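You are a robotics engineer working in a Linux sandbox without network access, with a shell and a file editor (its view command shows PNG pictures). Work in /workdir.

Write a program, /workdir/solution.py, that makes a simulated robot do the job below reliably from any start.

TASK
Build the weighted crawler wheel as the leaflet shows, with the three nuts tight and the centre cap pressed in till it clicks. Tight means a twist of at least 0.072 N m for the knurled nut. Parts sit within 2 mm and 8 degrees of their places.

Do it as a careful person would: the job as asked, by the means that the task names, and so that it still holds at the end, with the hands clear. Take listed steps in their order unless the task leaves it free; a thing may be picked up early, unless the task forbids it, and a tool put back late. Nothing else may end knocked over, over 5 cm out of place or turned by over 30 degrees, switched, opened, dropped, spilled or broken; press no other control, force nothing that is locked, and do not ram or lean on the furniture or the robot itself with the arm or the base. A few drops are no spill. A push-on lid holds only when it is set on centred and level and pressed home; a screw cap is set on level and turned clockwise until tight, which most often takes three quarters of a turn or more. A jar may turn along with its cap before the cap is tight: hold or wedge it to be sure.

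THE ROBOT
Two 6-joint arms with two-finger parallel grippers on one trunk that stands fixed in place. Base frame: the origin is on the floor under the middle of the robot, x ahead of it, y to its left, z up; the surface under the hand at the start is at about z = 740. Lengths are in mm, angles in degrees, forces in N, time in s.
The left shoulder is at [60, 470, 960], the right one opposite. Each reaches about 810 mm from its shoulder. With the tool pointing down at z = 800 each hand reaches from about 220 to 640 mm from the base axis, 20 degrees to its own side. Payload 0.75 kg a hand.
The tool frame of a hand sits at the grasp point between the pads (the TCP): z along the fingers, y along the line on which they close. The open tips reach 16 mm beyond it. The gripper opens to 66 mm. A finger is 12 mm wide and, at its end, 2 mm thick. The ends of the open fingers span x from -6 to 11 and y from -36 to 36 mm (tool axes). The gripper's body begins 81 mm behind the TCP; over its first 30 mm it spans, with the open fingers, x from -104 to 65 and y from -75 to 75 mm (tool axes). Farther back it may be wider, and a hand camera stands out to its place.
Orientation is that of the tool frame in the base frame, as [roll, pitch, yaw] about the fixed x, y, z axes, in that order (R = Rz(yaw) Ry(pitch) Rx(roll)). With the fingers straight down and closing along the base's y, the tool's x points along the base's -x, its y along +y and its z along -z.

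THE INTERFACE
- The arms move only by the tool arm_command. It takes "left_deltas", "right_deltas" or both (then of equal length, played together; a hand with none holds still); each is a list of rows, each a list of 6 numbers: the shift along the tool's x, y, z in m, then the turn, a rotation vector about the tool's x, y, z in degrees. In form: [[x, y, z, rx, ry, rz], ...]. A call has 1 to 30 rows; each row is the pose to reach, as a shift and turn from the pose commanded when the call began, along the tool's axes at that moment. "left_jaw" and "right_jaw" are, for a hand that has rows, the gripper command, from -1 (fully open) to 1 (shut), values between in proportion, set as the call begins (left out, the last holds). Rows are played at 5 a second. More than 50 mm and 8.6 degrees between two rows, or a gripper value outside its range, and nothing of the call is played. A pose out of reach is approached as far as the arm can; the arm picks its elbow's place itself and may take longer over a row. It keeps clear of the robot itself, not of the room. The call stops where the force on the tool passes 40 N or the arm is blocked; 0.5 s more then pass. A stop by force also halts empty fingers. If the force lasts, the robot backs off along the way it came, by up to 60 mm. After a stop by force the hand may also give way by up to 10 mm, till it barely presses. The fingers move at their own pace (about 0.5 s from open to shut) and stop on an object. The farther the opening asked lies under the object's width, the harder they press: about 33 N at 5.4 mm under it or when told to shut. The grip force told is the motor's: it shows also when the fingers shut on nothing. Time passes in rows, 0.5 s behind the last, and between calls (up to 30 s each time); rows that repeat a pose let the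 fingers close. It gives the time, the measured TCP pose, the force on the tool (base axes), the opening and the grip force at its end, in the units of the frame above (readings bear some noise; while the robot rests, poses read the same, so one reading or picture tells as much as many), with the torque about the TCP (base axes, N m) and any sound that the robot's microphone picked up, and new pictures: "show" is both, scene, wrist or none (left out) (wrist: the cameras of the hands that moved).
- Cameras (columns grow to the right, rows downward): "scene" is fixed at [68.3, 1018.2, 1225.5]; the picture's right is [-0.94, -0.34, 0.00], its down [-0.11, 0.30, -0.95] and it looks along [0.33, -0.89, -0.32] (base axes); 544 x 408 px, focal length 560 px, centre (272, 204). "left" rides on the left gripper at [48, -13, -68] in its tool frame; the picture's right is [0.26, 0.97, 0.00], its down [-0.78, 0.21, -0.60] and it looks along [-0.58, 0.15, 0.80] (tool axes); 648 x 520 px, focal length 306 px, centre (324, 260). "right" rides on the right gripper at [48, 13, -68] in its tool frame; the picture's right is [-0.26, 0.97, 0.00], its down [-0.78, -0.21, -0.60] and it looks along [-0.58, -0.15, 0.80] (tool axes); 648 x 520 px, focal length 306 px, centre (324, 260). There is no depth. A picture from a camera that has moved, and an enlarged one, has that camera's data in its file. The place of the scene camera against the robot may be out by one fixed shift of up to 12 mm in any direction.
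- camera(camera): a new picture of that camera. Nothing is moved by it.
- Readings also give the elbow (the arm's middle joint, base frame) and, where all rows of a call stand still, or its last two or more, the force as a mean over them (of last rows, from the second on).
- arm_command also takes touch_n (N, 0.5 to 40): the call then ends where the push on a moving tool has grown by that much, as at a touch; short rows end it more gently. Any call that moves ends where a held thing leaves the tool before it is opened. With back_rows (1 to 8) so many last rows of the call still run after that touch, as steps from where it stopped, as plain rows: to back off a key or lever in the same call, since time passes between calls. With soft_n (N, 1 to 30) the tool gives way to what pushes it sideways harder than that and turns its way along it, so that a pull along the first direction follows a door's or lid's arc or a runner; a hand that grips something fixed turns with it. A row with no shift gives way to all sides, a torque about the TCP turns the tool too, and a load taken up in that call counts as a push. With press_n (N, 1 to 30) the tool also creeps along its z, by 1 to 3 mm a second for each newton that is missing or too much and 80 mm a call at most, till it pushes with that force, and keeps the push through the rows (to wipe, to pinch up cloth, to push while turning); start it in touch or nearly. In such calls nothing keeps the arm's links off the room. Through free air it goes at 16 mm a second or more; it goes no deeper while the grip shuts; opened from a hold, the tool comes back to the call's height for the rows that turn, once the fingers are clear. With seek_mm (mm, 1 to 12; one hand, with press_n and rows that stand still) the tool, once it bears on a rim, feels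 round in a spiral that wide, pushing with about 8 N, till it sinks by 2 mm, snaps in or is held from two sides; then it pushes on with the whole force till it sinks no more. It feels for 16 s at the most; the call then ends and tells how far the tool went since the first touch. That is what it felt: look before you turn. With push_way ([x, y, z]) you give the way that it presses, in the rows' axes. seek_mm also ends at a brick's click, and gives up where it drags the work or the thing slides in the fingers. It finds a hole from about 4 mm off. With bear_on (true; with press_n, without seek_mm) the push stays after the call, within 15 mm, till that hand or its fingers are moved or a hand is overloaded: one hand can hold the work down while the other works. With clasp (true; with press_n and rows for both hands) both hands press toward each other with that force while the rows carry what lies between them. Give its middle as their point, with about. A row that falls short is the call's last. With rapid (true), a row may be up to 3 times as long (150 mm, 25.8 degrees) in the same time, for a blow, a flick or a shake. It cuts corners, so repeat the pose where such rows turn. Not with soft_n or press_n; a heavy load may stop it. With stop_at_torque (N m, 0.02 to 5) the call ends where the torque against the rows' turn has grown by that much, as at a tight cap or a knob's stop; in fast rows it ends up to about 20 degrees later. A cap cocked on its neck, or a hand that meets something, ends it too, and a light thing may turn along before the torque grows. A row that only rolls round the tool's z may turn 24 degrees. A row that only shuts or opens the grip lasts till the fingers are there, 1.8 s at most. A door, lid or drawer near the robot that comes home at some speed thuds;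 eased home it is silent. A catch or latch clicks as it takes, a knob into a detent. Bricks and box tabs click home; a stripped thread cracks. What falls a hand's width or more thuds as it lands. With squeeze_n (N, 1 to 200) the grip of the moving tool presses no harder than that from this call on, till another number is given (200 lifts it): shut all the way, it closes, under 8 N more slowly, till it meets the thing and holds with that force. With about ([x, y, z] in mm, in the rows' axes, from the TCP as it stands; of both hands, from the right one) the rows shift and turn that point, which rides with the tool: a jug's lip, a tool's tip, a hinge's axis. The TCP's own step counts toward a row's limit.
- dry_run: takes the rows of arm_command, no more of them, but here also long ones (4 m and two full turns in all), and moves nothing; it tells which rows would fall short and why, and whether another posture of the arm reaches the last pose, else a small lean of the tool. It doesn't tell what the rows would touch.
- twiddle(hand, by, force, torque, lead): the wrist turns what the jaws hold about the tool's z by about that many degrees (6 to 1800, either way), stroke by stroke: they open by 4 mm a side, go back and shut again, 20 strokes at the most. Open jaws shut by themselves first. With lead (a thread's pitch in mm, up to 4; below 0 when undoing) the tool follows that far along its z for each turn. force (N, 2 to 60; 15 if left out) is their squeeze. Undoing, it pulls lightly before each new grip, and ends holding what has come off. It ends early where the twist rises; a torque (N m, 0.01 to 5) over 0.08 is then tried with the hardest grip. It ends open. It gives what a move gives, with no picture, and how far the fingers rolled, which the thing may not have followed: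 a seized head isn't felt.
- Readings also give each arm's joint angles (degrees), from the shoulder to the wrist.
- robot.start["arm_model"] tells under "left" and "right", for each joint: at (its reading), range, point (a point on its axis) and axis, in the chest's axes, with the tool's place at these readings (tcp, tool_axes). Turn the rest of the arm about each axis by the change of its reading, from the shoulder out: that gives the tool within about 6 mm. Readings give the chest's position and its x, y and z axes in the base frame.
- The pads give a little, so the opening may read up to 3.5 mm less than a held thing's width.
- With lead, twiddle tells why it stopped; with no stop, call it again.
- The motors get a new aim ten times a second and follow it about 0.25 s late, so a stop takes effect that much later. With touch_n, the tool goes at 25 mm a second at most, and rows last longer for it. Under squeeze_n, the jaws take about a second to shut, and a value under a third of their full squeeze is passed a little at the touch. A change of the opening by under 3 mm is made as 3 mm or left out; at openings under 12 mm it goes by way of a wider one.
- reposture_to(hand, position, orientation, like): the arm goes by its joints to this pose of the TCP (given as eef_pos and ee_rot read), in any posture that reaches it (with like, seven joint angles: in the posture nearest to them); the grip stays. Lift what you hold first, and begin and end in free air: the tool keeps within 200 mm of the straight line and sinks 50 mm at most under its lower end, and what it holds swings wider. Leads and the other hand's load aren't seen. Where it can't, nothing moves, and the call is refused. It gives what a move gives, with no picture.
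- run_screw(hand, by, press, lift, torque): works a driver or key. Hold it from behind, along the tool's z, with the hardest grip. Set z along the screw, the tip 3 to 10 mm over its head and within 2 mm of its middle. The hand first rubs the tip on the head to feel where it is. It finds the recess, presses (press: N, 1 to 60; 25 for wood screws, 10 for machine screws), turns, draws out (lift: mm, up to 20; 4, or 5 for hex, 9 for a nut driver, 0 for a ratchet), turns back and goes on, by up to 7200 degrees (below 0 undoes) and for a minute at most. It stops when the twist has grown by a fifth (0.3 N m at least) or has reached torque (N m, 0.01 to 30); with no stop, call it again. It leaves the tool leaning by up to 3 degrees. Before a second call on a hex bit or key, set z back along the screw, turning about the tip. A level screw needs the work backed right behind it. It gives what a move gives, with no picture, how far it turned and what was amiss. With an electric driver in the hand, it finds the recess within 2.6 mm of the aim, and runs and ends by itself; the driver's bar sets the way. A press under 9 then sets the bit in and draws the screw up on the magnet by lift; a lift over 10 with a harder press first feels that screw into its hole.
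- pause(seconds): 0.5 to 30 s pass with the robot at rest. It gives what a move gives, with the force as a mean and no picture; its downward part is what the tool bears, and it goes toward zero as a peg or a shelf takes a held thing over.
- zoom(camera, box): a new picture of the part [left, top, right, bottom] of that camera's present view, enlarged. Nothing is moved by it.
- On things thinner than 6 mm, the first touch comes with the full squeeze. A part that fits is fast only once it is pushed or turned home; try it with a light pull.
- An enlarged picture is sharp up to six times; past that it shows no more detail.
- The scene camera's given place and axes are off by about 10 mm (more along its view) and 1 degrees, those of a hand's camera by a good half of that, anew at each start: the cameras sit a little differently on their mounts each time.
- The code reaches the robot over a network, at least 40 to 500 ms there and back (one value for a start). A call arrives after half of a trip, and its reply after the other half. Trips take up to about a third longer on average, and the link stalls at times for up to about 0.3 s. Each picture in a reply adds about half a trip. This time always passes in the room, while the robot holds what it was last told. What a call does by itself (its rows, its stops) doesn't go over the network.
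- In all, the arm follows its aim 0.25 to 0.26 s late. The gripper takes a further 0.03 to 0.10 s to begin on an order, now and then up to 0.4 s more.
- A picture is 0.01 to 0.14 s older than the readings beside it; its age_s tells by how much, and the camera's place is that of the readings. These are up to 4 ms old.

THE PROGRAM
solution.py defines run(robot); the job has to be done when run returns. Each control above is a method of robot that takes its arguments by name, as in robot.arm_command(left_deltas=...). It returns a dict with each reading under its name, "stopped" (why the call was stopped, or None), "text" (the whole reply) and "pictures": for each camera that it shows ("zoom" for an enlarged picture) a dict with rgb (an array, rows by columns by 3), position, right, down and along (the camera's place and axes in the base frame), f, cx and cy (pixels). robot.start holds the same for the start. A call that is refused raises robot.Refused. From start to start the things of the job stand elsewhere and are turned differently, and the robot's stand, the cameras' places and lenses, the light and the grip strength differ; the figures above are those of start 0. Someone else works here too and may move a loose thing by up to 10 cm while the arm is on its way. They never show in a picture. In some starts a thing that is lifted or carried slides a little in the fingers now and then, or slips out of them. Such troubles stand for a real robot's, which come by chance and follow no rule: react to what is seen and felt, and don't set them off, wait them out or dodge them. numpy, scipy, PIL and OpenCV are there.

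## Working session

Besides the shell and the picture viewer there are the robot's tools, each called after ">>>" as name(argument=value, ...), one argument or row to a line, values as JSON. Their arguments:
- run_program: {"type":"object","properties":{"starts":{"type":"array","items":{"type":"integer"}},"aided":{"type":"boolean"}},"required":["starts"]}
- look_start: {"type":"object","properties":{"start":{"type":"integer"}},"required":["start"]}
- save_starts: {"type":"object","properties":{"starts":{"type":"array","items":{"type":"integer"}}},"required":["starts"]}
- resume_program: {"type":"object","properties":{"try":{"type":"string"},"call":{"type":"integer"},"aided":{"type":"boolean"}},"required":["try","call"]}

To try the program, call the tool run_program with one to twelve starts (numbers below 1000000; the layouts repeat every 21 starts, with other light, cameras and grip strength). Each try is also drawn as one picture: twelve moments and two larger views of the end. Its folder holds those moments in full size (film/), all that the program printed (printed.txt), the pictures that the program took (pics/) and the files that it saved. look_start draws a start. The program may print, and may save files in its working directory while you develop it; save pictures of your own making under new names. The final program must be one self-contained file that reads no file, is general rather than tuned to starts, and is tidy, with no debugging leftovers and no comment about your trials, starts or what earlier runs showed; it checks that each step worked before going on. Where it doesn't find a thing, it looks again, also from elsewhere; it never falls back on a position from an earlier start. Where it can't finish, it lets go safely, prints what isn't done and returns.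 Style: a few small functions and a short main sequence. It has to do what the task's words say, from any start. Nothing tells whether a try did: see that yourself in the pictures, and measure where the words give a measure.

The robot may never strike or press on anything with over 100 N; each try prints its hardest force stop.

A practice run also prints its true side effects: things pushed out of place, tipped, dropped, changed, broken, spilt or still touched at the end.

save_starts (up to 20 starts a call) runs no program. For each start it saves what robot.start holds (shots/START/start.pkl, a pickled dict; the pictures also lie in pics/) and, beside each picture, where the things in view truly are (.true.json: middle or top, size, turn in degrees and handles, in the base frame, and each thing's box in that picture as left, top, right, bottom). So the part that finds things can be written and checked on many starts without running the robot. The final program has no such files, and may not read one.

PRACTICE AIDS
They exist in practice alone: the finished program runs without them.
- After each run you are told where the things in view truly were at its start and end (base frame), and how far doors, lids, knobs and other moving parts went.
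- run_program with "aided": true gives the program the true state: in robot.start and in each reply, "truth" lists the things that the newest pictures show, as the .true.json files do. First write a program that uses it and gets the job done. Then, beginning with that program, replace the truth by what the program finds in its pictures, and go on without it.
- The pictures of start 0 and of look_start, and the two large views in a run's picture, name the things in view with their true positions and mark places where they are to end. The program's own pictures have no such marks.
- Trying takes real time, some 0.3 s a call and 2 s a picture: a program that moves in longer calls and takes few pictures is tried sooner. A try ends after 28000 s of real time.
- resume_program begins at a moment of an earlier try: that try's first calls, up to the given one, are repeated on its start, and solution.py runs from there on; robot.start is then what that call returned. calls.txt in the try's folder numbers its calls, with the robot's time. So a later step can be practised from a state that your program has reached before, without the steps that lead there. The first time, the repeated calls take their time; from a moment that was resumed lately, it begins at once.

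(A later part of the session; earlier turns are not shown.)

```bash
cd /workdir && cat src/a_core.py src/b_shapes.py
```

```text
"""Builds the weighted crawler wheel with two soft arms and their hand cameras.

Lengths are in mm and angles in degrees. A pose is a 4 x 4 matrix; most helpers also take stacks of them.
"""
from itertools import product

import cv2
import numpy as np
from numpy.linalg import inv, norm
from scipy.optimize import least_squares
from scipy.spatial import ConvexHull
from scipy.spatial.transform import Rotation

TABLE = 740.0
BOARD = 747.0
CRUISE = 803.0


class Trouble(Exception):
    """A step did not work out."""


# ---------------------------------------------------------------- geometry

def shift(v):
    v = np.asarray(v, float)
    T = np.tile(np.eye(4), v.shape[:-1] + (1, 1))
    T[..., :3, 3] = v
    return T


def up(height):
    return shift(np.multiply.outer(height, (0, 0, 1)))


def turn(v):
    """The pose of a rotation vector."""
    v = np.asarray(v, float)
    T = shift(0 * v)
    T[..., :3, :3] = Rotation.from_rotvec(v.reshape(-1, 3), degrees=True).as_matrix().reshape(v.shape + (3,))
    return T


def rx(angle):
    return turn(np.multiply.outer(angle, (1, 0, 0)))


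def ry(angle):
    return turn(np.multiply.outer(angle, (0, 1, 0)))


def rz(angle):
    return turn(np.multiply.outer(angle, (0, 0, 1)))


def rotvec(T):
    return Rotation.from_matrix(T[..., :3, :3]).as_rotvec(degrees=True)


def origin(T):
    return T[..., :3, 3]


def carry(T, points):
    return np.asarray(points, float) @ np.swapaxes(T[..., :3, :3], -1, -2) + origin(T)[..., None, :]


def moved(T, step, about):
    """T shifted by step[:3] and turned by step[3:] round the point `about`, in the outer axes."""
    return shift(about + step[:3]) @ turn(step[3:]) @ shift(-about) @ T


def heading(v):
    return np.degrees(np.arctan2(v[..., 1], v[..., 0]))


def lean(T):
    """The angle between the pose's z axis and the vertical."""
    return np.degrees(np.arccos(np.clip(T[..., 2, 2], -1, 1)))


def polar(radius, angle, z=0.0):
    a = np.radians(angle)
    return np.stack(np.broadcast_arrays(radius * np.cos(a), radius * np.sin(a), z), -1)


def grid(*axes):
    """Every combination of the values, as one array for each axis."""
    return np.array(list(product(*axes)), float).T


# ---------------------------------------------------------------- the arms

SHOULDER = {'left': np.array([60., 470, 960]), 'right': np.array([60., -470, 960])}
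UPPER_ARM, FOREARM, HAND = (59.55, 0, 300), 300, 199.7
LOWEST = np.array([-170, -60, 37, -110, 12, -168])
HIGHEST = np.array([170, 66.5, 160, 110, 120, 168])


def forward(side, q):
    a = np.moveaxis(q, -1, 0)
    return (shift(SHOULDER[side]) @ rz(a[0]) @ ry(a[1]) @ shift(UPPER_ARM) @ ry(a[2]) @ up(FOREARM)
            @ rz(a[3]) @ ry(a[4]) @ rz(a[5]) @ up(HAND))


def inverse(side, T):
    """The joint angles for a tool pose; out of reach, the elbow comes out straight."""
    wrist = origin(T) - HAND * T[..., :3, 2] - SHOULDER[side]
    out, high, upper = norm(wrist[..., :2], axis=-1), wrist[..., 2], norm(UPPER_ARM)
    span = np.hypot(out, high)
    rise = np.arctan2(out, high) - np.arccos(np.clip((upper**2 + span**2 - FOREARM**2) / (2 * upper * span), -1, 1))
    fore = np.degrees(np.arctan2(out - upper * np.sin(rise), high - upper * np.cos(rise)))
    shoulder = np.degrees(rise - np.arctan2(UPPER_ARM[0], UPPER_ARM[2]))
    W = ry(-fore) @ rz(-heading(wrist)) @ T
    return np.stack([heading(wrist), shoulder, fore - shoulder, heading(W[..., :2, 2]), lean(W),
                     heading(W[..., 2, :2] * (-1, 1))], -1)


def slack(q):
    """How far the joints keep from their limits; below zero they are beyond them."""
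    return np.minimum(q - LOWEST, HIGHEST - q).min(-1)


def sag(q):
    """How far gravity pulls each joint past its command."""
    a = np.radians(np.moveaxis(q, -1, 0))
    sin, cos = np.sin(a), np.cos(a)
    fore_sin, fore_cos = np.sin(a[1] + a[2]), np.cos(a[1] + a[2])
    tool = fore_sin * cos[4] + fore_cos * cos[3] * sin[4]
    return np.stack([0 * tool, .88 * (sin[1] + .2 * cos[1]) + .53 * fore_sin + .21 * tool, .56 * fore_sin,
                     -.41 * fore_sin * sin[3] * sin[4],
                     .37 * (fore_sin * cos[3] * cos[4] + fore_cos * sin[4]), 0 * tool], -1)


def friction(q):
    """How far each joint trails its command when it moves."""
    return (.03, .14, .18, .14, .2, .13) + abs(sag(q)) * (0, .6, .45, 0, .3, 0)


def pointing(side, point, tilt=0.0, sway=0.0, spin=0.0):
    """The tool at a point, pointing down but for a tilt away from the shoulder and a sway sideways."""
    point = np.asarray(point, float)
    return shift(point) @ rz(heading(point - SHOULDER[side])) @ ry(180 - np.asarray(tilt)) @ rx(sway) @ rz(spin)


def camera_pose(picture):
    T = shift(picture['position'])
    u, _, v = np.linalg.svd(np.array([picture['right'], picture['down'], picture['along']]).T)
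    T[:3, :3] = u @ v
    return T


class Arm:
    """One arm: its readings, its last command, and what the cameras have taught about its errors."""

    def __init__(self, robot, side):
        self.robot, self.side = robot, side
        self.error = np.zeros(12)
        self.note(robot.start)
        self.aim = self.q
        self.told_mount = self.mount = inv(forward(side, self.q)) @ camera_pose(robot.start['pictures'][side])
        self.load, self.parked = None, True

    def note(self, reply):
        T = shift(reply[self.side + '_eef_pos'])
        T[:3, :3] = Rotation.from_euler('xyz', reply[self.side + '_ee_rot'], degrees=True).as_matrix()
        self.q, self.opening = inverse(self.side, T), reply[self.side + '_opening']
        return reply

    def true(self, q, error=None):
        """Where the tool really is at these joint readings."""
        error = self.error if error is None else error
        return forward(self.side, q + error[:6] + error[6:] * sag(q))

    def joints(self, T):
        """The joint readings at which the tool really is at T."""
        q = inverse(self.side, T) - self.error[:6]
        return q - self.error[6:] * sag(q)

    @property
    def pose(self):
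        return self.true(self.q)

    def posture(self, q):
        """Go by the joints to q, which also makes the command known again."""
        self.aim = q - sag(q)
        T = forward(self.side, self.aim)
        angles = Rotation.from_matrix(T[:3, :3]).as_euler('xyz', degrees=True)
        self.note(self.robot.reposture_to(hand=self.side, position=origin(T).tolist(), orientation=angles.tolist()))

    def play(self, aims, opening=None, **options):
        """Send joint commands as rows; gives the last reply."""
        if opening is not None:
            options[self.side + '_jaw'] = float(np.clip(1 - opening / 33, -1, 1))
        for first in range(0, len(aims), 30):
            batch = np.array(aims[first:first + 30])
            steps = inv(forward(self.side, self.aim)) @ forward(self.side, batch)
            options[self.side + '_deltas'] = np.c_[origin(steps) / 1000, rotvec(steps)].tolist()
            reply = self.note(self.robot.arm_command(**options))
            self.aim = batch[-1]
            if reply['stopped']:
                self.aim = self.q - sag(self.q)
                break
        return reply

    def follow(self, way, rest=True, **options):
        """Run through joint readings, leading each joint by its sag and friction."""
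        way = np.vstack([self.q, way])
        aims = list(way[1:] - sag(way[1:]) + friction(way[1:]) * np.clip(np.diff(way, axis=0) / .03, -1, 1))
        aims = [self.aim] + aims + [aims[-1]] * 2 + [way[-1] - sag(way[-1])] * rest
        rows = []
        for a, b in zip(aims, aims[1:]):
            step = inv(forward(self.side, a)) @ forward(self.side, b)
            rows += list(np.linspace(a, b, 2 + int(max(norm(origin(step)) / 46, norm(rotvec(step)) / 8)))[1:])
        return self.play(rows, **options)

    def line(self, T, speed=12.0, **options):
        """Go straight to the true pose T, by `speed` mm a row."""
        here = self.pose
        step = np.r_[origin(T) - origin(here), rotvec(T @ inv(here))]
        count = 1 + int(max(norm(step[:3]) / speed, norm(step[3:]) / 6))
        return self.follow(self.joints(np.array([moved(here, step * k / count, origin(here))
                                                 for k in range(1, count + 1)])), **options)

    def jaws(self, opening, **options):
        return self.play([self.aim] * 3, opening, **options)


# ---------------------------------------------------------------- the shapes of the parts and the hand

def arc(radius, z, centre=(0, 0, 0), start=0, stop=360):
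    """Points on a level arc and their tangents."""
    count = int(4 + (10 + 2.2 * radius) * (stop - start) / 360)
    a = start + (stop - start) * (np.arange(count) + .5) / count
    return np.c_[polar(radius, a, z) + centre, polar(1, a + 90)]


def segment(a, b, count=None):
    a, b = np.array(a, float), np.array(b, float)
    count = count or int(3 + norm(b - a) / 1.8)
    return np.c_[np.linspace(a, b, count + 2)[1:-1], np.tile((b - a) / norm(b - a), (count, 1))]


def hexagon(flats, z):
    return [segment(polar(flats / 3**.5, a, z), polar(flats / 3**.5, a + 60, z)) for a in range(0, 360, 60)]


def tube(radius, bottom, top, bore=0.0, at=(0, 0, 0)):
    return np.array([at[0], at[1], bore, radius, bottom, top])


def behind_tube(points, eye, solid, margin):
    """Which points a tube, grown by the margin, hides from the eye."""
    bore, radius, bottom, top = solid[2:] + margin * np.array([-1, 1, -1, 1])
    ray, off = eye - points, points[:, :2] - solid[:2]
    ends = np.sort(np.clip((np.array([[bottom], [top]]) - points[:, 2]) / (ray[:, 2] + 1e-9), 0, 1), 0)
    nearest = np.clip(-(off * ray[:, :2]).sum(1) / (ray[:, :2]**2).sum(1), *ends)
    away = [norm(off + t[:, None] * ray[:, :2], axis=1) for t in (nearest, *ends)]
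    return (ends[1] > ends[0]) & (away[0] < radius) & (np.maximum(away[1], away[2]) > bore)


class Shape:
    """Edges to look for, tubes whose outlines count as edges too, and cores that only hide things."""

    def __init__(self, edges, tubes=(), cores=()):
        self.fixed, self.tubes, self.cores = np.vstack(edges), list(tubes), list(tubes) + list(cores)
        self.radius = norm(self.fixed[:, :2], axis=1).max()
        self.height = self.fixed[:, 2].max()
        self.middle = np.array([0, 0, self.height / 2])

    def hides(self, points, eye, margin):
        hidden = np.zeros(len(points), bool)
        for solid in self.cores:
            hidden |= behind_tube(points, eye, solid, margin)
        return hidden

    def edges(self, eye):
        """The points and tangents that an eye, given in the shape's own frame, can see."""
        found = [self.fixed]
        for x, y, _, radius, bottom, top in self.tubes:
            toward = eye[:2] - (x, y)
            half = np.degrees(np.arccos(min(1, radius / norm(toward))))
            found += [segment(polar(radius, a, bottom) + (x, y, 0), polar(radius, a, top) + (x, y, 0))
                      for a in heading(toward) + np.array([half, -half]) if half > 35]
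        found = np.vstack(found)
        return found[~self.hides(found[:, :3], eye, -.06)]


STUDS = polar(23, np.arange(0, 360, 120))
BORES = polar(17.5, np.arange(30, 390, 60))
DECK, STUD_TIP = 25.8, 51.0
STUD_TUBES = [t for s in STUDS for t in (tube(1.8, DECK, 42, at=s), tube(2, 43, 49, at=s))]
STUD_TIPS = [arc(1.1, STUD_TIP, s) for s in STUDS]

BARREL = Shape([arc(27.27, DECK), *hexagon(12.85, DECK), *[arc(6, DECK, b) for b in BORES], *STUD_TIPS],
               STUD_TUBES, [tube(27.27, 0, DECK)])
HUB = Shape([*hexagon(12, 0), *hexagon(12, 26), arc(2.1, 0), arc(2.1, 26),
             *[segment(polar(6.93, a, 0), polar(6.93, a, 26), 10) for a in range(0, 360, 60)]], [], [tube(6.05, 0, 26)])
SLUG = Shape([arc(5.5, .7), arc(5.5, 30.3), arc(4.8, 31), arc(4.8, 0)], [tube(5.5, .7, 30.3)], [tube(4.8, 0, 31)])
FACE = Shape([arc(27.3, 14), arc(27.3, 0), arc(4.6, 14), *[arc(2.4, 14, s) for s in STUDS]], [tube(27.3, 0, 14)])
TYRE = Shape([arc(27.8, 42), arc(27.8, 0), arc(59, 36), arc(59, 6)], [tube(59, 6, 36, 28)], [tube(50, 0, 42, 27.8)])
RING = Shape([arc(31, 6), arc(31, 0), arc(18, 6), arc(18, 0), *[arc(2.4, 6, s) for s in STUDS]], [tube(31, 0, 6, 18)])
NUT = Shape([arc(6.4, 0), arc(6.4, 11), arc(2.2, 0), arc(2.2, 11)], [tube(6.4, 0, 11)])
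CAP = Shape([arc(8, 7), arc(8, 21), arc(7, 22), arc(4.5, 1), arc(3.5, 0), arc(4.5, 7)],
            [tube(8, 7, 21), tube(4.5, 1, 7)], [tube(7, 21, 22), tube(3.5, 0, 1)])

TIP = np.array([3.75, 0, 16.2])
FINGER = np.array([[(8.66, 0, 16.2), (8.66, 1.87, 16.2), (-1.16, 1.87, 16.2), (-1.16, 0, 16.2)],
                   [(15.8, 3.55, -20), (15.8, 17.95, -20), (-14.23, 17.95, -20), (-14.23, 3.55, -20)],
                   [(21, 4, -37), (21, 28, -37), (-21, 28, -37), (-21, 4, -37)],
                   [(20, 4, -52), (20, 33, -52), (-25, 33, -52), (-25, 4, -52)],
                   [(8, 4, -81), (8, 33, -81), (-25, 33, -81), (-25, 4, -81)]])
FINGER_FACES = [ConvexHull(FINGER[k:k + 2].reshape(-1, 3)).equations for k in range(4)]


def behind_fingers(points, eye, opening, margin):
    """Which points the fingers hide from the eye; all in the tool's frame."""
    hidden = np.zeros(len(points), bool)
    for sign, faces in product((1, -1), FINGER_FACES):
        a, b = (((p * (1, sign, 1) - (0, opening / 2, 0)) @ faces[:, :3].T + faces[:, 3] - margin) for p in (points, eye))
        t = a / (a - b + 1e-9)
        enter, leave = np.where(a > 0, np.where(b > 0, 2, t), 0).max(1), np.where((a <= 0) & (b > 0), t, 1).min(1)
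        hidden |= enter < leave
    return hidden


def finger_outline(opening, eye):
    """The edges of the two fingertips that stand out against the background."""
    edges = []
    for sign in (1, -1):
        tip, root = (FINGER[:2] + (0, opening / 2, 0)) * (1, sign, 1)
        edges.append(segment(tip[1], root[1]))
        if sign * eye[1] < opening / 2 - 3:
            edges += [segment(tip[0], tip[3]), segment(tip[3], root[3])]
    return Shape(edges)


def block(xs, ys, zs):
    return grid(xs, ys, zs).T


FINGER_SKIN = np.array([[np.interp(-z, -FINGER[:, 0, 2], FINGER[:, k, axis]) for axis in range(3)]
                        for z in (16.2, 13, 9, 4, -2, -10, -20, -37, -52, -81) for k in range(4)]).reshape(-1, 4, 3)
FINGER_SKIN = np.concatenate([FINGER_SKIN, (FINGER_SKIN[:, :2] + FINGER_SKIN[:, :1:-1]) / 2], 1).reshape(-1, 3)
BODY_SKIN = np.vstack([block((-32, 3, 38), np.linspace(-100, 100, 11), (-81, -115)),
                       block((38, 52, 65), (-28, -14, 0, 14, 28), (-61, -85)),
                       block((-55, -72, -89, -106), (-34, -17, 0, 17, 34), (-103, -130)),
                       block((-35, 0, 35), (-35, 0, 35), (-150, -200))])


def hand_skin(opening):
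    """Points all over the hand, in the tool's frame."""
    finger = FINGER_SKIN + (0, opening / 2, 0)
    return np.vstack([finger, finger * (1, -1, 1), BODY_SKIN])
```

```bash
cd /workdir && cat src/c_vision.py src/d_cell.py src/dev.py src/devdraw.py t3.py
```

```text
# ---------------------------------------------------------------- measuring in pictures

FREE = np.array([20., 20, 20, 30, 30, 30])
UPRIGHT = np.array([20., 20, 2, .7, .7, 30])


class View:
    """A picture from a hand camera, with the true place of that camera."""

    def __init__(self, arm, picture):
        self.rgb, self.f = picture['rgb'], picture['f']
        self.centre = np.array([picture['cx'], picture['cy']]) - .5
        self.q = inverse(arm.side, camera_pose(picture) @ inv(arm.told_mount))
        self.arm, self.opening, self.tool = arm, arm.opening, arm.true(self.q)
        self.camera = self.tool @ arm.mount
        self.covers = []

    def project(self, points):
        local = carry(inv(self.camera), points)
        return local[..., :2] / np.maximum(local[..., 2:], 1e-3) * self.f + self.centre

    def hides(self, points, margin=.6):
        """Which points lie outside the picture, behind a finger or behind one of the covers."""
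        eye = origin(self.camera)
        hidden = (abs(self.project(points) - (323.5, 259.5)) > (320, 256)).any(1)
        if self.opening is not None:
            hidden |= behind_fingers(carry(inv(self.tool), points), origin(self.arm.mount), self.opening, margin)
        for shape, T in self.covers:
            hidden |= shape.hides(carry(inv(T), points), carry(inv(T), [eye])[0], margin)
        return hidden

    def outline(self, shape, T):
        """The visible edge points of a shape: in space, in the picture, and their normals there."""
        edges = shape.edges(origin(inv(T) @ self.camera))
        points = carry(T, edges[:, :3])
        seen = ~self.hides(points)
        points, at = points[seen], self.project(points[seen])
        along = self.project(points + .01 * edges[seen, 3:] @ T[:3, :3].T) - at
        return points, at, along[:, ::-1] * (1, -1) / (norm(along, axis=1, keepdims=True) + 1e-12)

    def nearest_edges(self, at, normal, span):
        """The offset along each normal to the best edge nearby, and how clear that edge is (0 to 1)."""
        steps = np.arange(-span - 1.5, span + 1.6, .5)
        spots = at[:, None] + steps[:, None] * normal[:, None]
        along = normal[:, None, ::-1] * (1, -1)
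        image = self.rgb.astype(np.float32)
        profile = np.mean([cv2.remap(image, np.float32(spots + k * along), None, cv2.INTER_LINEAR,
                                     borderMode=cv2.BORDER_REPLICATE) for k in np.linspace(-2.4, 2.4, 5)], 0)
        profile = cv2.GaussianBlur(profile, (7, 1), 1.4)
        slope = norm(profile[:, 2:] - profile[:, :-2], axis=2)
        peak = (slope[:, 1:-1] >= slope[:, :-2]) & (slope[:, 1:-1] > slope[:, 2:])
        contrast = peak * slope[:, 1:-1] / (profile[:, 2:-2].mean(2) + 25)
        best = np.argmax(np.sqrt(contrast) * np.exp(-.5 * (steps[2:-2] / span)**2), 1)
        rows = np.arange(len(at))
        a, b, c = (slope[rows, best + k] for k in range(3))
        offset = steps[best + 2] + np.clip(.25 * (a - c) / np.minimum(a - 2 * b + c, -1e-6), -.5, .5)
        return offset, np.clip((contrast[rows, best] - .02) / .05, 0, 1)


def refine(sights, T, doubt=FREE, spans=(10, 7, 5, 3, 2, 2), prior=None):
    """Fit the pose T to the edges in the (view, shape) pairs; `doubt` is how far it may be from the prior.

    Gives the pose and the share of the edge points that found a clear edge."""
    prior, middle = T if prior is None else prior, sights[0][1].middle[None]
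    for span in spans:
        centre, slopes, offsets, weights = carry(T, middle)[0], [], [], []
        for view, shape in sights:
            points, at, normal = view.outline(shape, T)
            if len(points) < 8:
                return T, 0.0
            offset, weight = view.nearest_edges(at, normal, span)
            nudged = carry(moved_all(.01 * np.eye(6), centre), points)
            slopes.append(((view.project(nudged) - at) * normal).sum(2).T / .01)
            offsets.append(offset)
            weights.append(weight)
        J, offset, weight = np.vstack(slopes), np.concatenate(offsets), np.concatenate(weights)
        gone = np.r_[centre - carry(prior, middle)[0], rotvec(T @ inv(prior))]
        step, scale = np.zeros(6), max(.6, span / 4)
        for _ in range(5):
            w = weight / (1 + ((J @ step - offset) / scale)**2) * 30 / (len(offset) * scale**2)
            step = np.linalg.solve(J.T * w @ J + np.diag(doubt**-2.), J.T * w @ offset - gone / doubt**2)
        T = moved(T, step, centre)
    return T, float(np.mean(weight * np.exp(-.5 * ((J @ step - offset) / 1.2)**2)))


def moved_all(steps, about):
    return shift(about + steps[:, :3]) @ turn(steps[:, 3:]) @ shift(-about)


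def candidates(view, shape, poses, reach):
    """Slide each pose over the picture by up to `reach` mm to where its edges match best; best first."""
    centre = carry(poses[0], shape.middle[None])
    per_mm = view.f / carry(inv(view.camera), centre)[0, 2]
    size = np.hypot(shape.radius, shape.height / 2) + 3
    fine = min(per_mm * 1.5, 12 / size**.55)
    half, wide = int(size * fine) + 4, int((size + reach) * fine) + 4
    zoom, at = fine / per_mm, view.project(centre)[0]
    image = cv2.GaussianBlur(np.log(view.rgb.astype(np.float32) + 20), (0, 0), max(.5, .5 / zoom))
    image = cv2.warpAffine(image, np.c_[zoom * np.eye(2), wide - zoom * at], (2 * wide + 1,) * 2,
                           borderMode=cv2.BORDER_REPLICATE)
    gx, gy = cv2.Sobel(image, -1, 1, 0) / 8, cv2.Sobel(image, -1, 0, 1) / 8
    field = np.dstack([(gx * gx - gy * gy).sum(2), 2 * (gx * gy).sum(2)])
    field = cv2.GaussianBlur(field / ((gx * gx + gy * gy).sum(2)[..., None] + .05**2), (0, 0), .7)
    found = []
    for T in poses:
        _, spots, normal = view.outline(shape, T)
        u, v = np.clip(np.round((spots - at) * zoom).astype(int) + half, 0, 2 * half).T
        template = np.zeros((2 * half + 1, 2 * half + 1, 2), np.float32)
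        np.add.at(template, (v, u), polar(1, 2 * heading(normal))[:, :2] / (len(u) + 10))
        _, score, _, where = cv2.minMaxLoc(cv2.matchTemplate(field, template, cv2.TM_CCORR))
        found.append((score, shift(view.camera[:3, :2] @ (np.add(where, half - wide) / fine)) @ T))
    return [T for _, T in sorted(found, key=lambda pair: -pair[0])]


def snap(arm, point=None, width=None):
    """A picture from the hand; with a point, enlarged so that it spans about `width` mm there."""
    if point is None:
        return View(arm, arm.robot.camera(camera=arm.side)['pictures'][arm.side])
    local = carry(inv(arm.pose @ arm.mount), [point])[0]
    half = np.array([324, 260]) * np.clip(306 * width / local[2] / 520, 1 / 5, 1)
    at = np.clip(local[:2] / local[2] * 306 + (324, 260), half, (648, 520) - half)
    return View(arm, arm.robot.zoom(camera=arm.side, box=np.r_[at - half, at + half].tolist())['pictures']['zoom'])


def find_mount(arm):
    """Learn where the camera really sits on the hand, from the fingers at three openings."""
    views = []
    for opening in (15, 40, 66):
        arm.jaws(opening)
        views.append(snap(arm, origin(arm.pose @ up(5)), 110))
    for view in views:
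        view.camera = arm.told_mount
    best = (None, 0)
    for start in grid((-5, 5), (-5, 5), (-6, 6)).T:
        sights = [(view, finger_outline(view.opening, origin(arm.told_mount) - start)) for view in views]
        for view in views:
            view.gap, view.opening = view.opening, None
        found = refine(sights, shift(start), np.array([9, 9, 9, .4, .4, .4]), (45, 30, 20, 12, 6, 3, 2), np.eye(4))
        for view in views:
            view.opening = view.gap
        best = max(best, found, key=lambda pair: pair[1])
    arm.mount = inv(best[0]) @ arm.told_mount
    return best[1]


# ---------------------------------------------------------------- moving about and learning the arms' errors

def skin(arm, opening=None):
    """Points on the hand and on what it holds, in the tool's frame."""
    points = hand_skin(arm.opening if opening is None else opening)
    return points if arm.load is None else np.vstack([points, carry(arm.load.grip, arm.load.shape.skin)])


def headroom(cell, arm, T):
    """How far the hand at T is above the cruising height and the leaflet."""
    points = carry(T, skin(arm))
    return (points[..., 2] - np.maximum(CRUISE, cell.leaflet_height(points) + 15)).min(-1)


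def raised(cell, arm, T):
    return up(np.maximum(0, -headroom(cell, arm, T))) @ T


def travel(cell, arm, T, **options):
    """Swing over to T at the cruising height or above; the other arm is parked first."""
    for other in cell.arms:
        if other is not arm and not other.parked:
            park(cell, other)
    if headroom(cell, arm, arm.pose) < -8:
        arm.line(raised(cell, arm, arm.pose), 20)
    goal = arm.joints(raised(cell, arm, T))
    count = 1 + int((abs(goal - arm.q) / (4, 4, 6, 7, 7, 7)).max())
    way = arm.joints(raised(cell, arm, arm.true(np.linspace(arm.q, goal, count + 1)[1:])))
    arm.parked = False
    return arm.follow(np.clip(way, LOWEST - 3, HIGHEST + 2), **options)


def stance(arm, bearing, reach, tilt=0, z=950):
    """A pose in front of the shoulder; the bearing counts toward the middle of the bench."""
    shoulder = SHOULDER[arm.side]
    return pointing(arm.side, shoulder * (1, 1, 0) + polar(reach, -np.sign(shoulder[1]) * bearing, z), tilt)


def park(cell, arm):
    arm.parked = True
    others, cell.arms = cell.arms, [arm]
    travel(cell, arm, stance(arm, 14, 280))
    cell.arms, arm.parked = others, True


def viewpoints(cell, arm, point, distances, count):
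    """Reachable poses that point the hand at a point, as unlike each other as may be."""
    tilt, sway, spin, distance = grid(range(-10, 50, 10), (-25, -12, 0, 12, 25), range(-120, 121, 30), distances)
    poses = pointing(arm.side, point, tilt, sway, spin) @ up(-distance)
    slant = lean(poses @ ry(160))
    poses = poses[(slack(arm.joints(poses)) > 1) & (headroom(cell, arm, poses) > 0) & (slant < 42)]
    if not len(poses):
        return []
    spread = arm.joints(poses) * (3, 3, 1.5, 1, 1, .4)
    chosen = [np.argmin(norm(spread - spread.mean(0), axis=1))]
    while len(chosen) < count:
        chosen.append(np.argmax(norm(spread[:, None] - spread[chosen], axis=2).min(1)))
    return [poses[k] for k in chosen[:1] + sorted(chosen[1:], key=lambda k: spread[k, 5])]


def locate(view, shape, poses, reach, doubt=FREE):
    """The best fit of a shape near the given poses, and its score."""
    fits = [refine([(view, shape)], T, doubt) for T in candidates(view, shape, poses, reach)[:3]]
    return max(fits, key=lambda fit: fit[1])


def calibrate(cell):
    """Fit both arms' joint errors, and each place of the barrel, to all sightings of the barrel."""
    doubt = np.tile([2.] * 6 + [.7] * 6, 2)

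    def misfit(x):
        out = [x[:24] / doubt]
        for arm, error in zip(cell.arms, x[:24].reshape(2, 12)):
            mine = [s[1:] for s in cell.sightings if s[0] is arm]
            if mine:
                place, q, seen = map(np.array, zip(*mine))
                at = x[24:].reshape(-1, 3)[place]
                deck = shift(at * (1, 1, 0)) @ up(TABLE + DECK) @ rz(at[:, 2])
                expected = inv(arm.true(q, error) @ arm.mount) @ deck
                off, far = origin(expected) - origin(seen), norm(origin(seen), axis=1, keepdims=True)
                off -= .6 * origin(seen) * (off * origin(seen)).sum(1, keepdims=True) / far**2
                twist = (rotvec(inv(expected) @ seen) + 60) % 120 - 60
                out += [(off / (.002 * far)).ravel(), (twist / (.001 * far)).ravel()]
        return np.concatenate(out)

    x = least_squares(misfit, np.r_[cell.arms[0].error, cell.arms[1].error, np.ravel(cell.places)], loss='soft_l1',
                      f_scale=2, max_nfev=40).x
    cell.arms[0].error, cell.arms[1].error, cell.places = x[:12], x[12:24], list(x[24:].reshape(-1, 3))
    cell.barrel.pose = shift((*x[-3:-1], TABLE)) @ rz(x[-1])
    return misfit(x)


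def study_barrel(cell, arm, distances, count):
    """Look at the barrel from several sides and learn the arm's errors from that; gives the good views' number."""
    good = 0
    for T in viewpoints(cell, arm, origin(cell.barrel.pose @ up(DECK)), distances, count):
        travel(cell, arm, T)
        rough = not any(s[0] is arm for s in cell.sightings)
        view = snap(arm, origin(cell.barrel.pose @ up(DECK)), 190 if rough else 95)
        poses = cell.barrel.pose @ rz(np.arange(0, 120, 8) if rough else np.array([0]))
        seen, score = locate(view, BARREL, poses, 60 if rough else 25)
        dbg('barrel', arm.side, score, origin(seen), lean(seen))
        if score > .5:
            good += 1
            cell.sightings.append((arm, len(cell.places) - 1, view.q, inv(view.camera) @ seen @ up(DECK)))
            if rough and len(cell.sightings) == 1:
                cell.places[-1] = np.r_[origin(seen)[:2], heading(seen[:, 0])]
            r = calibrate(cell)
            dbg('   rms', r[24:].std(), arm.error, cell.places[-1])
    return good

# ---- dev harness
import pickle, time, builtins
np.set_printoptions(precision=2, suppress=True, linewidth=200)
_out=open('dbg.txt','w')
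def dbg(*a):
    _out.write(' '.join('%.2f'%x if isinstance(x,float) else str(x) for x in a)+'\n'); _out.flush()
def things(r,name): return [t for t in r['truth'] if t['name']==name]
class Log:
    def __init__(s, robot):
        s._r=robot; s.start=robot.start; s.Refused=robot.Refused; s.n=0; s.last=robot.start; s.truth=None
    def __getattr__(s,name):
        f=getattr(s._r,name)
        def g(**kw):
            r=f(**kw); s.n+=1; s.last=r
            if r.get('truth'): s.truth=r['truth']
            for p in r.get('pictures',{}).values(): p['n']=s.n; p['truth']=r.get('truth')
            ex=[l for l in r['text'].split('\n') if not l.startswith(('clock','left_','right_','chest','pictures','left joints allow','right joints allow'))]
            if name not in('zoom','camera') and (ex or r.get('stopped')): dbg('   #',s.n,name,r.get('stopped'),ex)
            return r
        return g

def overlay(view,items,scale=1):
    im=(255*(view.rgb/255.)**.7).astype(np.uint8)[...,::-1].copy()
    if scale!=1: im=cv2.resize(im,None,fx=scale,fy=scale,interpolation=cv2.INTER_CUBIC)
    for shape,T in items:
        for u in view.outline(shape,T)[1]: cv2.circle(im,tuple(int(x) for x in np.round(((u+.5)*scale-.5)*16)),14,(0,255,0),-1,cv2.LINE_AA,4)
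    return im
def sheet(ims,cols,name,scale=1):
    ims=list(ims)+[ims[0]*0]*(-len(ims)%cols)
    im=np.vstack([np.hstack(ims[i:i+cols]) for i in range(0,len(ims),cols)])
    cv2.imwrite(name,cv2.resize(im,None,fx=scale,fy=scale,interpolation=cv2.INTER_AREA))
class Thing: pass
class Cell:
    def leaflet_height(s,p): return 740+np.maximum(0,p[...,0]-660)*1.15*(abs(p[...,1]+55)<270)
def pack(v,**k): return dict(rgb=v.rgb,f=v.f,centre=v.centre,q=v.q,side=v.arm.side,opening=v.opening,tool=v.tool,camera=v.camera,mount=v.arm.mount,**k)
def run(robot):
    robot=Log(robot); c=Cell(); c.arms=[Arm(robot,s) for s in('left','right')]; out=[]
    B=things(robot.start,'wheel barrel')[0]; c.barrel=Thing(); c.barrel.pose=shift((*B['centre'][:2],740)); c.sightings=[]; c.places=[np.r_[B['centre'][:2],0]]
    for a in c.arms: a.posture(a.joints(stance(a,14,280)))
    for a in c.arms: dbg('mount',find_mount(a),origin(a.mount)-origin(a.told_mount))
    for a in c.arms: study_barrel(c,a,(90,130,170),6)
    th={}
    for a in c.arms[::-1]:
        for k in[(14,280,0),(30,280,0),(46,280,0),(38,400,0),(70,520,0),(38,520,0),(22,520,15),(14,480,30),(22,440,0)][::-1]:
            travel(c,a,stance(a,*k)); out.append(pack(snap(a),kind='survey'))
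            for t in robot.truth: th[t['name'],tuple(t.get('centre',[0]))]=t
    rng=np.random.default_rng(int(abs(robot.start['left_eef_pos'][0])*10))
    for a in c.arms:
        n=0
        for t in sorted(th.values(),key=lambda t:(-t.get('tilt',0),t.get('centre',[0,0])[1])):
            W={'brass slug':55,'hex hub':55,'knurled nut':50,'centre cap':50,'spoked face':85,'bead ring':90,'crawler tyre':160}.get(t['name'])
            if not W or (t['centre'][1]>-30)!=(a.side=='left'): continue
            if t['name']=='brass slug':
                n+=1
                if n>2: continue
            vp=viewpoints(c,a,np.array(t['centre']),(75,100,125),5)
            for i in sorted(rng.permutation(len(vp))[:3 if 'tyre' in t['name'] else 2]):
                travel(c,a,vp[i]); out.append(pack(snap(a,t['centre'],W),kind=t['name'],t=t))
    pickle.dump(dict(views=out,truth=list(th.values()),barrel=c.barrel.pose),open('data.pkl','wb'))
```

```bash
cd /workdir && cat dv.py o4.py o5.py tab.py mont.py; ls v runs; python tab.py | head -80; cat start0/pics/000_scene.json; ls shots/0 shots/0/pics
```

```text
for f in('a_core','b_shapes','c_vision','devdraw'): exec(open(f'src/{f}.py').read())
import pickle,glob,time
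np.set_printoptions(precision=2,suppress=True,linewidth=200)
def unpack(d):
    v=View.__new__(View); v.__dict__.update(d); v.covers=[]; v.arm=type('A',(),dict(mount=d['mount'],side=d['side'])); return v
def dataset(pat='runs/014_*/data.pkl'):
    D={}
    for f in sorted(glob.glob(pat)):
        d=pickle.load(open(f,'rb')); d['views']=[unpack(v) for v in d['views']]; D[f.split('start')[1].split('/')[0]]=d
    return D
SH={'brass slug':'SLUG','hex hub':'HUB','knurled nut':'NUT','centre cap':'CAP','spoked face':'FACE','bead ring':'RING','crawler tyre':'TYRE'}
def hyps(shape,c,lying):
    P=rz(np.arange(0,360,15))@ry(90) if lying else rz(np.arange(0,120,10) if shape in(FACE,RING) else np.arange(0,60,12) if shape is HUB else np.array([0]))
    if lying and shape is HUB: P=P@rz(30)
    return shift(c)@P@shift(-shape.middle)
exec(open('dv.py').read())
D=dataset(); ims={}
for s,d in D.items():
    for v in d['views']:
        if v.kind=='survey': continue
        sh=globals()[SH[v.kind]]; T,sc=locate(v,sh,hyps(sh,v.t['centre'],v.t['tilt']>30),15) if 0 else max([refine([(v,sh)],T) for T in candidates(v,sh,hyps(sh,v.t['centre'],v.t['tilt']>30),15)[:3]],key=lambda f:f[1])
        c=carry(T,[sh.middle])[0]; v.T=T; v.sc=sc
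        print(s,v.kind[:9],v.t['tilt'],'%.2f'%sc,c-v.t['centre'],'lean %.1f'%lean(T))
        ims.setdefault(v.kind,[]).append(overlay(v,[(sh,T)]))
for k,I in ims.items(): sheet(I[:12],4,'v/%s.png'%SH[k],.7)
exec(open('dv.py').read())
D=dataset(); ims=[]
for s,d in D.items():
    for v in d['views']:
        if v.kind=='knurled nut' and v.t['tilt'] or v.kind=='hex hub' and s in('34','29'):
            u=v.project(np.array([v.t['centre']]))[0]; m=(v.rgb.sum(2)<200)if 'nut' in v.kind else (v.rgb[...,2]>1.7*v.rgb[...,0]); y,x=np.nonzero(m); u=np.array([np.median(x),np.median(y)]); r=100 if 'nut' in v.kind else 150
            ims.append(cv2.resize(cv2.getRectSubPix(overlay(v,[]),(2*r,2*r),tuple(u)),(440,440),interpolation=cv2.INTER_CUBIC))
sheet(ims,4,'v/a.png')
import json,glob,pickle
for s in range(6,21):
    th={}
    for c in ['scene','left','right']:
        for t in json.load(open(f'shots/{s}/pics/000_{c}.true.json'))['things']:
            th[(t['name'],tuple(t['centre']))]=t
    st=pickle.load(open(f'shots/{s}/start.pkl','rb'))
    print('---',s,st['left_eef_pos'],st['right_eef_pos'],st['chest position'],[ (c,round(p['f'],1)) for c,p in st['pictures'].items()], st['pictures']['scene']['position'])
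    d={}
    for (n,c),t in th.items():
        d.setdefault(n,[]).append(f"({c[0]:.0f},{c[1]:.0f},{c[2]:.0f} y{t.get('yaw',999):.0f}"+(f" T{t['tilt']}" if t.get('tilt') else '')+")")
    for n in d: print('   ',n,' '.join(d[n]))
import sys
from PIL import Image, ImageDraw
out,cols,scale=sys.argv[1],int(sys.argv[2]),float(sys.argv[3])
fs=sys.argv[4:]
W,H=int(648*scale),int(520*scale)
m=Image.new('RGB',(W*cols,H*((len(fs)+cols-1)//cols)))
for i,f in enumerate(fs):
    x=Image.open(f).convert('RGB'); x.thumbnail((W,H),Image.LANCZOS)
    ImageDraw.Draw(x).text((3,3),f.split('/')[-1][:-4],fill=(255,0,255))
    m.paste(x,(W*(i%cols),H*(i//cols)))
m.save(out)
runs:
002_start1
004_start0
005_start0
006_start0
007_start1
008_start1
008_start8
009_start1
010_start21
010_start22
010_start23
010_start24
010_start25
010_start26
010_start27
010_start28
011_start0
012_start0
013_start0
014_start29
014_start31
014_start34
014_start36
014_start38
014_start47

v:
CAP.png
FACE.png
HUB.png
NUT.png
RING.png
SLUG.png
TYRE.png
a.png
b.png
leaf.png
--- 6 [344.9, 71.9, 1036.0] [467.4, -362.3, 1011.0] [0.0, -0.0, 959.9] [('scene', 560.5), ('right', 306.3), ('left', 306.3)] [1.2000e+00 9.9760e+02 1.3563e+03]
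    wheel barrel (519,-8,765 y-86)
    brass slug (505,226,762 y-91) (579,158,762 y10) (624,-62,755 y-119) (479,47,755 y-82) (668,-61,755 y-173) (352,88,755 y-92)
    hex hub (579,31,753 y-19)
    spoked face (553,279,754 y158)
    crawler tyre (574,-226,768 y-90)
    bead ring (460,-196,757 y-90)
    knurled nut (455,-68,745 y119) (465,-399,745 y121)
    centre cap (608,-358,755 y-49 T90)
    wheel tyre board (528,-251,747 y-90)
    orange phase lead (603,-459,750 y999)
--- 7 [326.6, 133.3, 1028.8] [401.9, -233.8, 1007.9] [-0.1, -0.0, 959.9] [('scene', 560.5), ('right', 306.3), ('left', 306.3)] [ -47.4  939.7 1226.8]
    wheel barrel (558,-36,765 y-77)
    brass slug (498,229,762 y-90) (643,105,762 y5) (487,71,755 y-129) (434,108,762 y44) (456,34,755 y-35) (475,259,762 y78)
    hex hub (619,-57,753 y180)
    spoked face (358,134,747 y146)
    crawler tyre (554,-199,768 y-90)
    bead ring (440,-169,757 y-90)
    knurled nut (457,-437,752 y-147) (462,-283,752 y71) (415,-307,752 y1)
    centre cap (479,-79,748 y-28 T90)
    wheel tyre board (508,-224,747 y-90)
--- 8 [334.6, 112.2, 1013.9] [329.6, -125.4, 1057.1] [0.0, 0.1, 960.1] [('scene', 532.9), ('right', 306.3), ('left', 306.3)] [ 209.2  805.1 1115.4]
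    wheel barrel (543,-44,765 y-107)
    brass slug (501,214,762 y-90) (436,25,755 y-40) (451,339,745 y1 T90) (607,-67,755 y-110) (646,133,762 y-26) (428,189,762 y-125)
    hex hub (604,288,760 y-41)
    spoked face (412,106,752 y-146 T11)
    crawler tyre (577,-312,768 y0)
    bead ring (435,-189,757 y-89)
    knurled nut (455,-249,752 y91) (388,-249,752 y82) (426,-55,745 y-22)
    centre cap (386,38,748 y-22 T90)
    wheel weight board (531,204,747 y-90)
--- 9 [345.3, 69.7, 994.6] [356.0, -217.6, 986.5] [-0.0, 0.2, 959.9] [('scene', 560.5), ('right', 306.3), ('left', 306.3)] [  95.1  600.4 1173.8]
    wheel barrel (532,-68,765 y-89)
    brass slug (504,158,762 y-88) (648,-139,755 y141) (609,79,762 y155) (386,-52,755 y-137) (463,-124,755 y-37) (504,-133,755 y117)
    hex hub (527,261,760 y173)
    spoked face (586,19,751 y120 T10)
    crawler tyre (566,-295,768 y-92)
    bead ring (453,-261,757 y-92)
    knurled nut (494,-481,752 y-84) (501,-211,752 y-65) (394,-88,745 y-108)
    centre cap (606,-160,748 y-168 T90)
    wheel tyre board (519,-319,747 y-92)
--- 10 [267.2, 110.8, 1077.3] [324.4, -138.1, 1013.8] [0.0, -0.2, 960.1] [('scene', 537.9), ('right', 306.3), ('left', 306.3)] [  23.3  730.9 1237.9]
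    wheel barrel (553,1,765 y-70)
    brass slug (498,229,762 y-90) (529,295,762 y-154) (436,382,755 y-153) (557,117,762 y171) (516,-104,755 y175) (451,301,762 y-70)
    hex hub (370,132,753 y-16)
    spoked face (385,228,751 y-122 T8)
    crawler tyre (574,-226,768 y-90)
    bead ring (460,-196,757 y-90)
    knurled nut (742,-277,745 y122) (374,-408,745 y-59) (557,-78,745 y-142)
    centre cap (620,-378,748 y31 T90)
    wheel tyre board (528,-251,747 y-90)
--- 11 [372.3, 187.7, 987.1] [375.8, -181.1, 1011.4] [-0.1, 0.1, 960.0] [('scene', 560.5), ('right', 306.3), ('left', 306.3)] [ 138.1  721.1 1150.3]
    wheel barrel (562,-7,765 y-69)
    brass slug (498,229,762 y-90) (601,266,762 y-53) (408,-96,755 y123) (453,-85,755 y-67) (421,146,762 y149) (577,235,762 y-101)
    hex hub (466,67,753 y2)
    spoked face (582,158,754 y-111)
    crawler tyre (595,-142,768 y-9)
    bead ring (460,-196,757 y-90)
    knurled nut (268,-271,745 y16) (366,-86,745 y-124) (588,-290,752 y107)
    centre cap (641,-290,755 y56 T90)
    wheel weight board (528,219,747 y-90)
--- 12 [357.5, 214.9, 1047.4] [338.6, -96.7, 1004.2] [-0.0, 0.0, 959.8] [('scene', 537.8), ('right', 306.3), ('left', 306.3)] [  37.8  714.8 1273.7]
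    wheel barrel (534,-27,765 y-106)
    brass slug (498,229,762 y-90) (412,277,762 y8) (298,281,755 y25) (695,273,755 y-178) (584,53,755 y155) (317,193,755 y-71)
    hex hub (518,303,760 y9)
    spoked face (616,313,754 y65)
    crawler tyre (391,0,761 y-88)
    bead ring (462,-188,757 y-89)
    knurled nut (557,-145,752 y-43) (509,-319,752 y-176) (423,-418,745 y110)
    centre cap (377,-290,748 y59 T90)
    wheel weight board (528,219,747 y-90)
--- 13 [337.1, 103.8, 1043.6] [330.4, -255.0, 1069.0] [0.1, 0.1, 960.1] [('scene', 544.0), ('right', 306.3), ('left', 306.3)] [ 253.   817.5 1172.3]
    wheel barrel (543,-44,765 y-77)
    brass slug (508,219,762 y-91) (530,26,755 y-67) (365,50,755 y-43) (475,39,755 y38) (584,283,762 y-179) (398,189,745 y88 T90)
    hex hub (402,306,746 y85 T90)
    spoked face (615,129,754 y158)
    crawler tyre (664,-351,767 y-87 T8)
    bead ring (460,-196,757 y-90)
    knurled nut (395,-221,746 y-90 T90) (496,-298,752 y173) (566,-351,752 y153)
    centre cap (618,-110,748 y-136 T90)
{"position": [68.3, 1018.2, 1225.5], "right": [-0.9392, -0.3435, 0.0], "down": [-0.1083, 0.2961, -0.949], "along": [0.326, -0.8913, -0.3153], "f": 560.5, "cx": 272.0, "cy": 204.0, "age_s": 0.112}shots/0:
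pics
start.pkl

shots/0/pics:
000_left.json
000_left.png
000_left.true.json
000_right.json
000_right.png
000_right.true.json
000_scene.json
000_scene.png
000_scene.true.jsonException ignored on flushing sys.stdout:
BrokenPipeError: [Errno 32] Broken pipe
```

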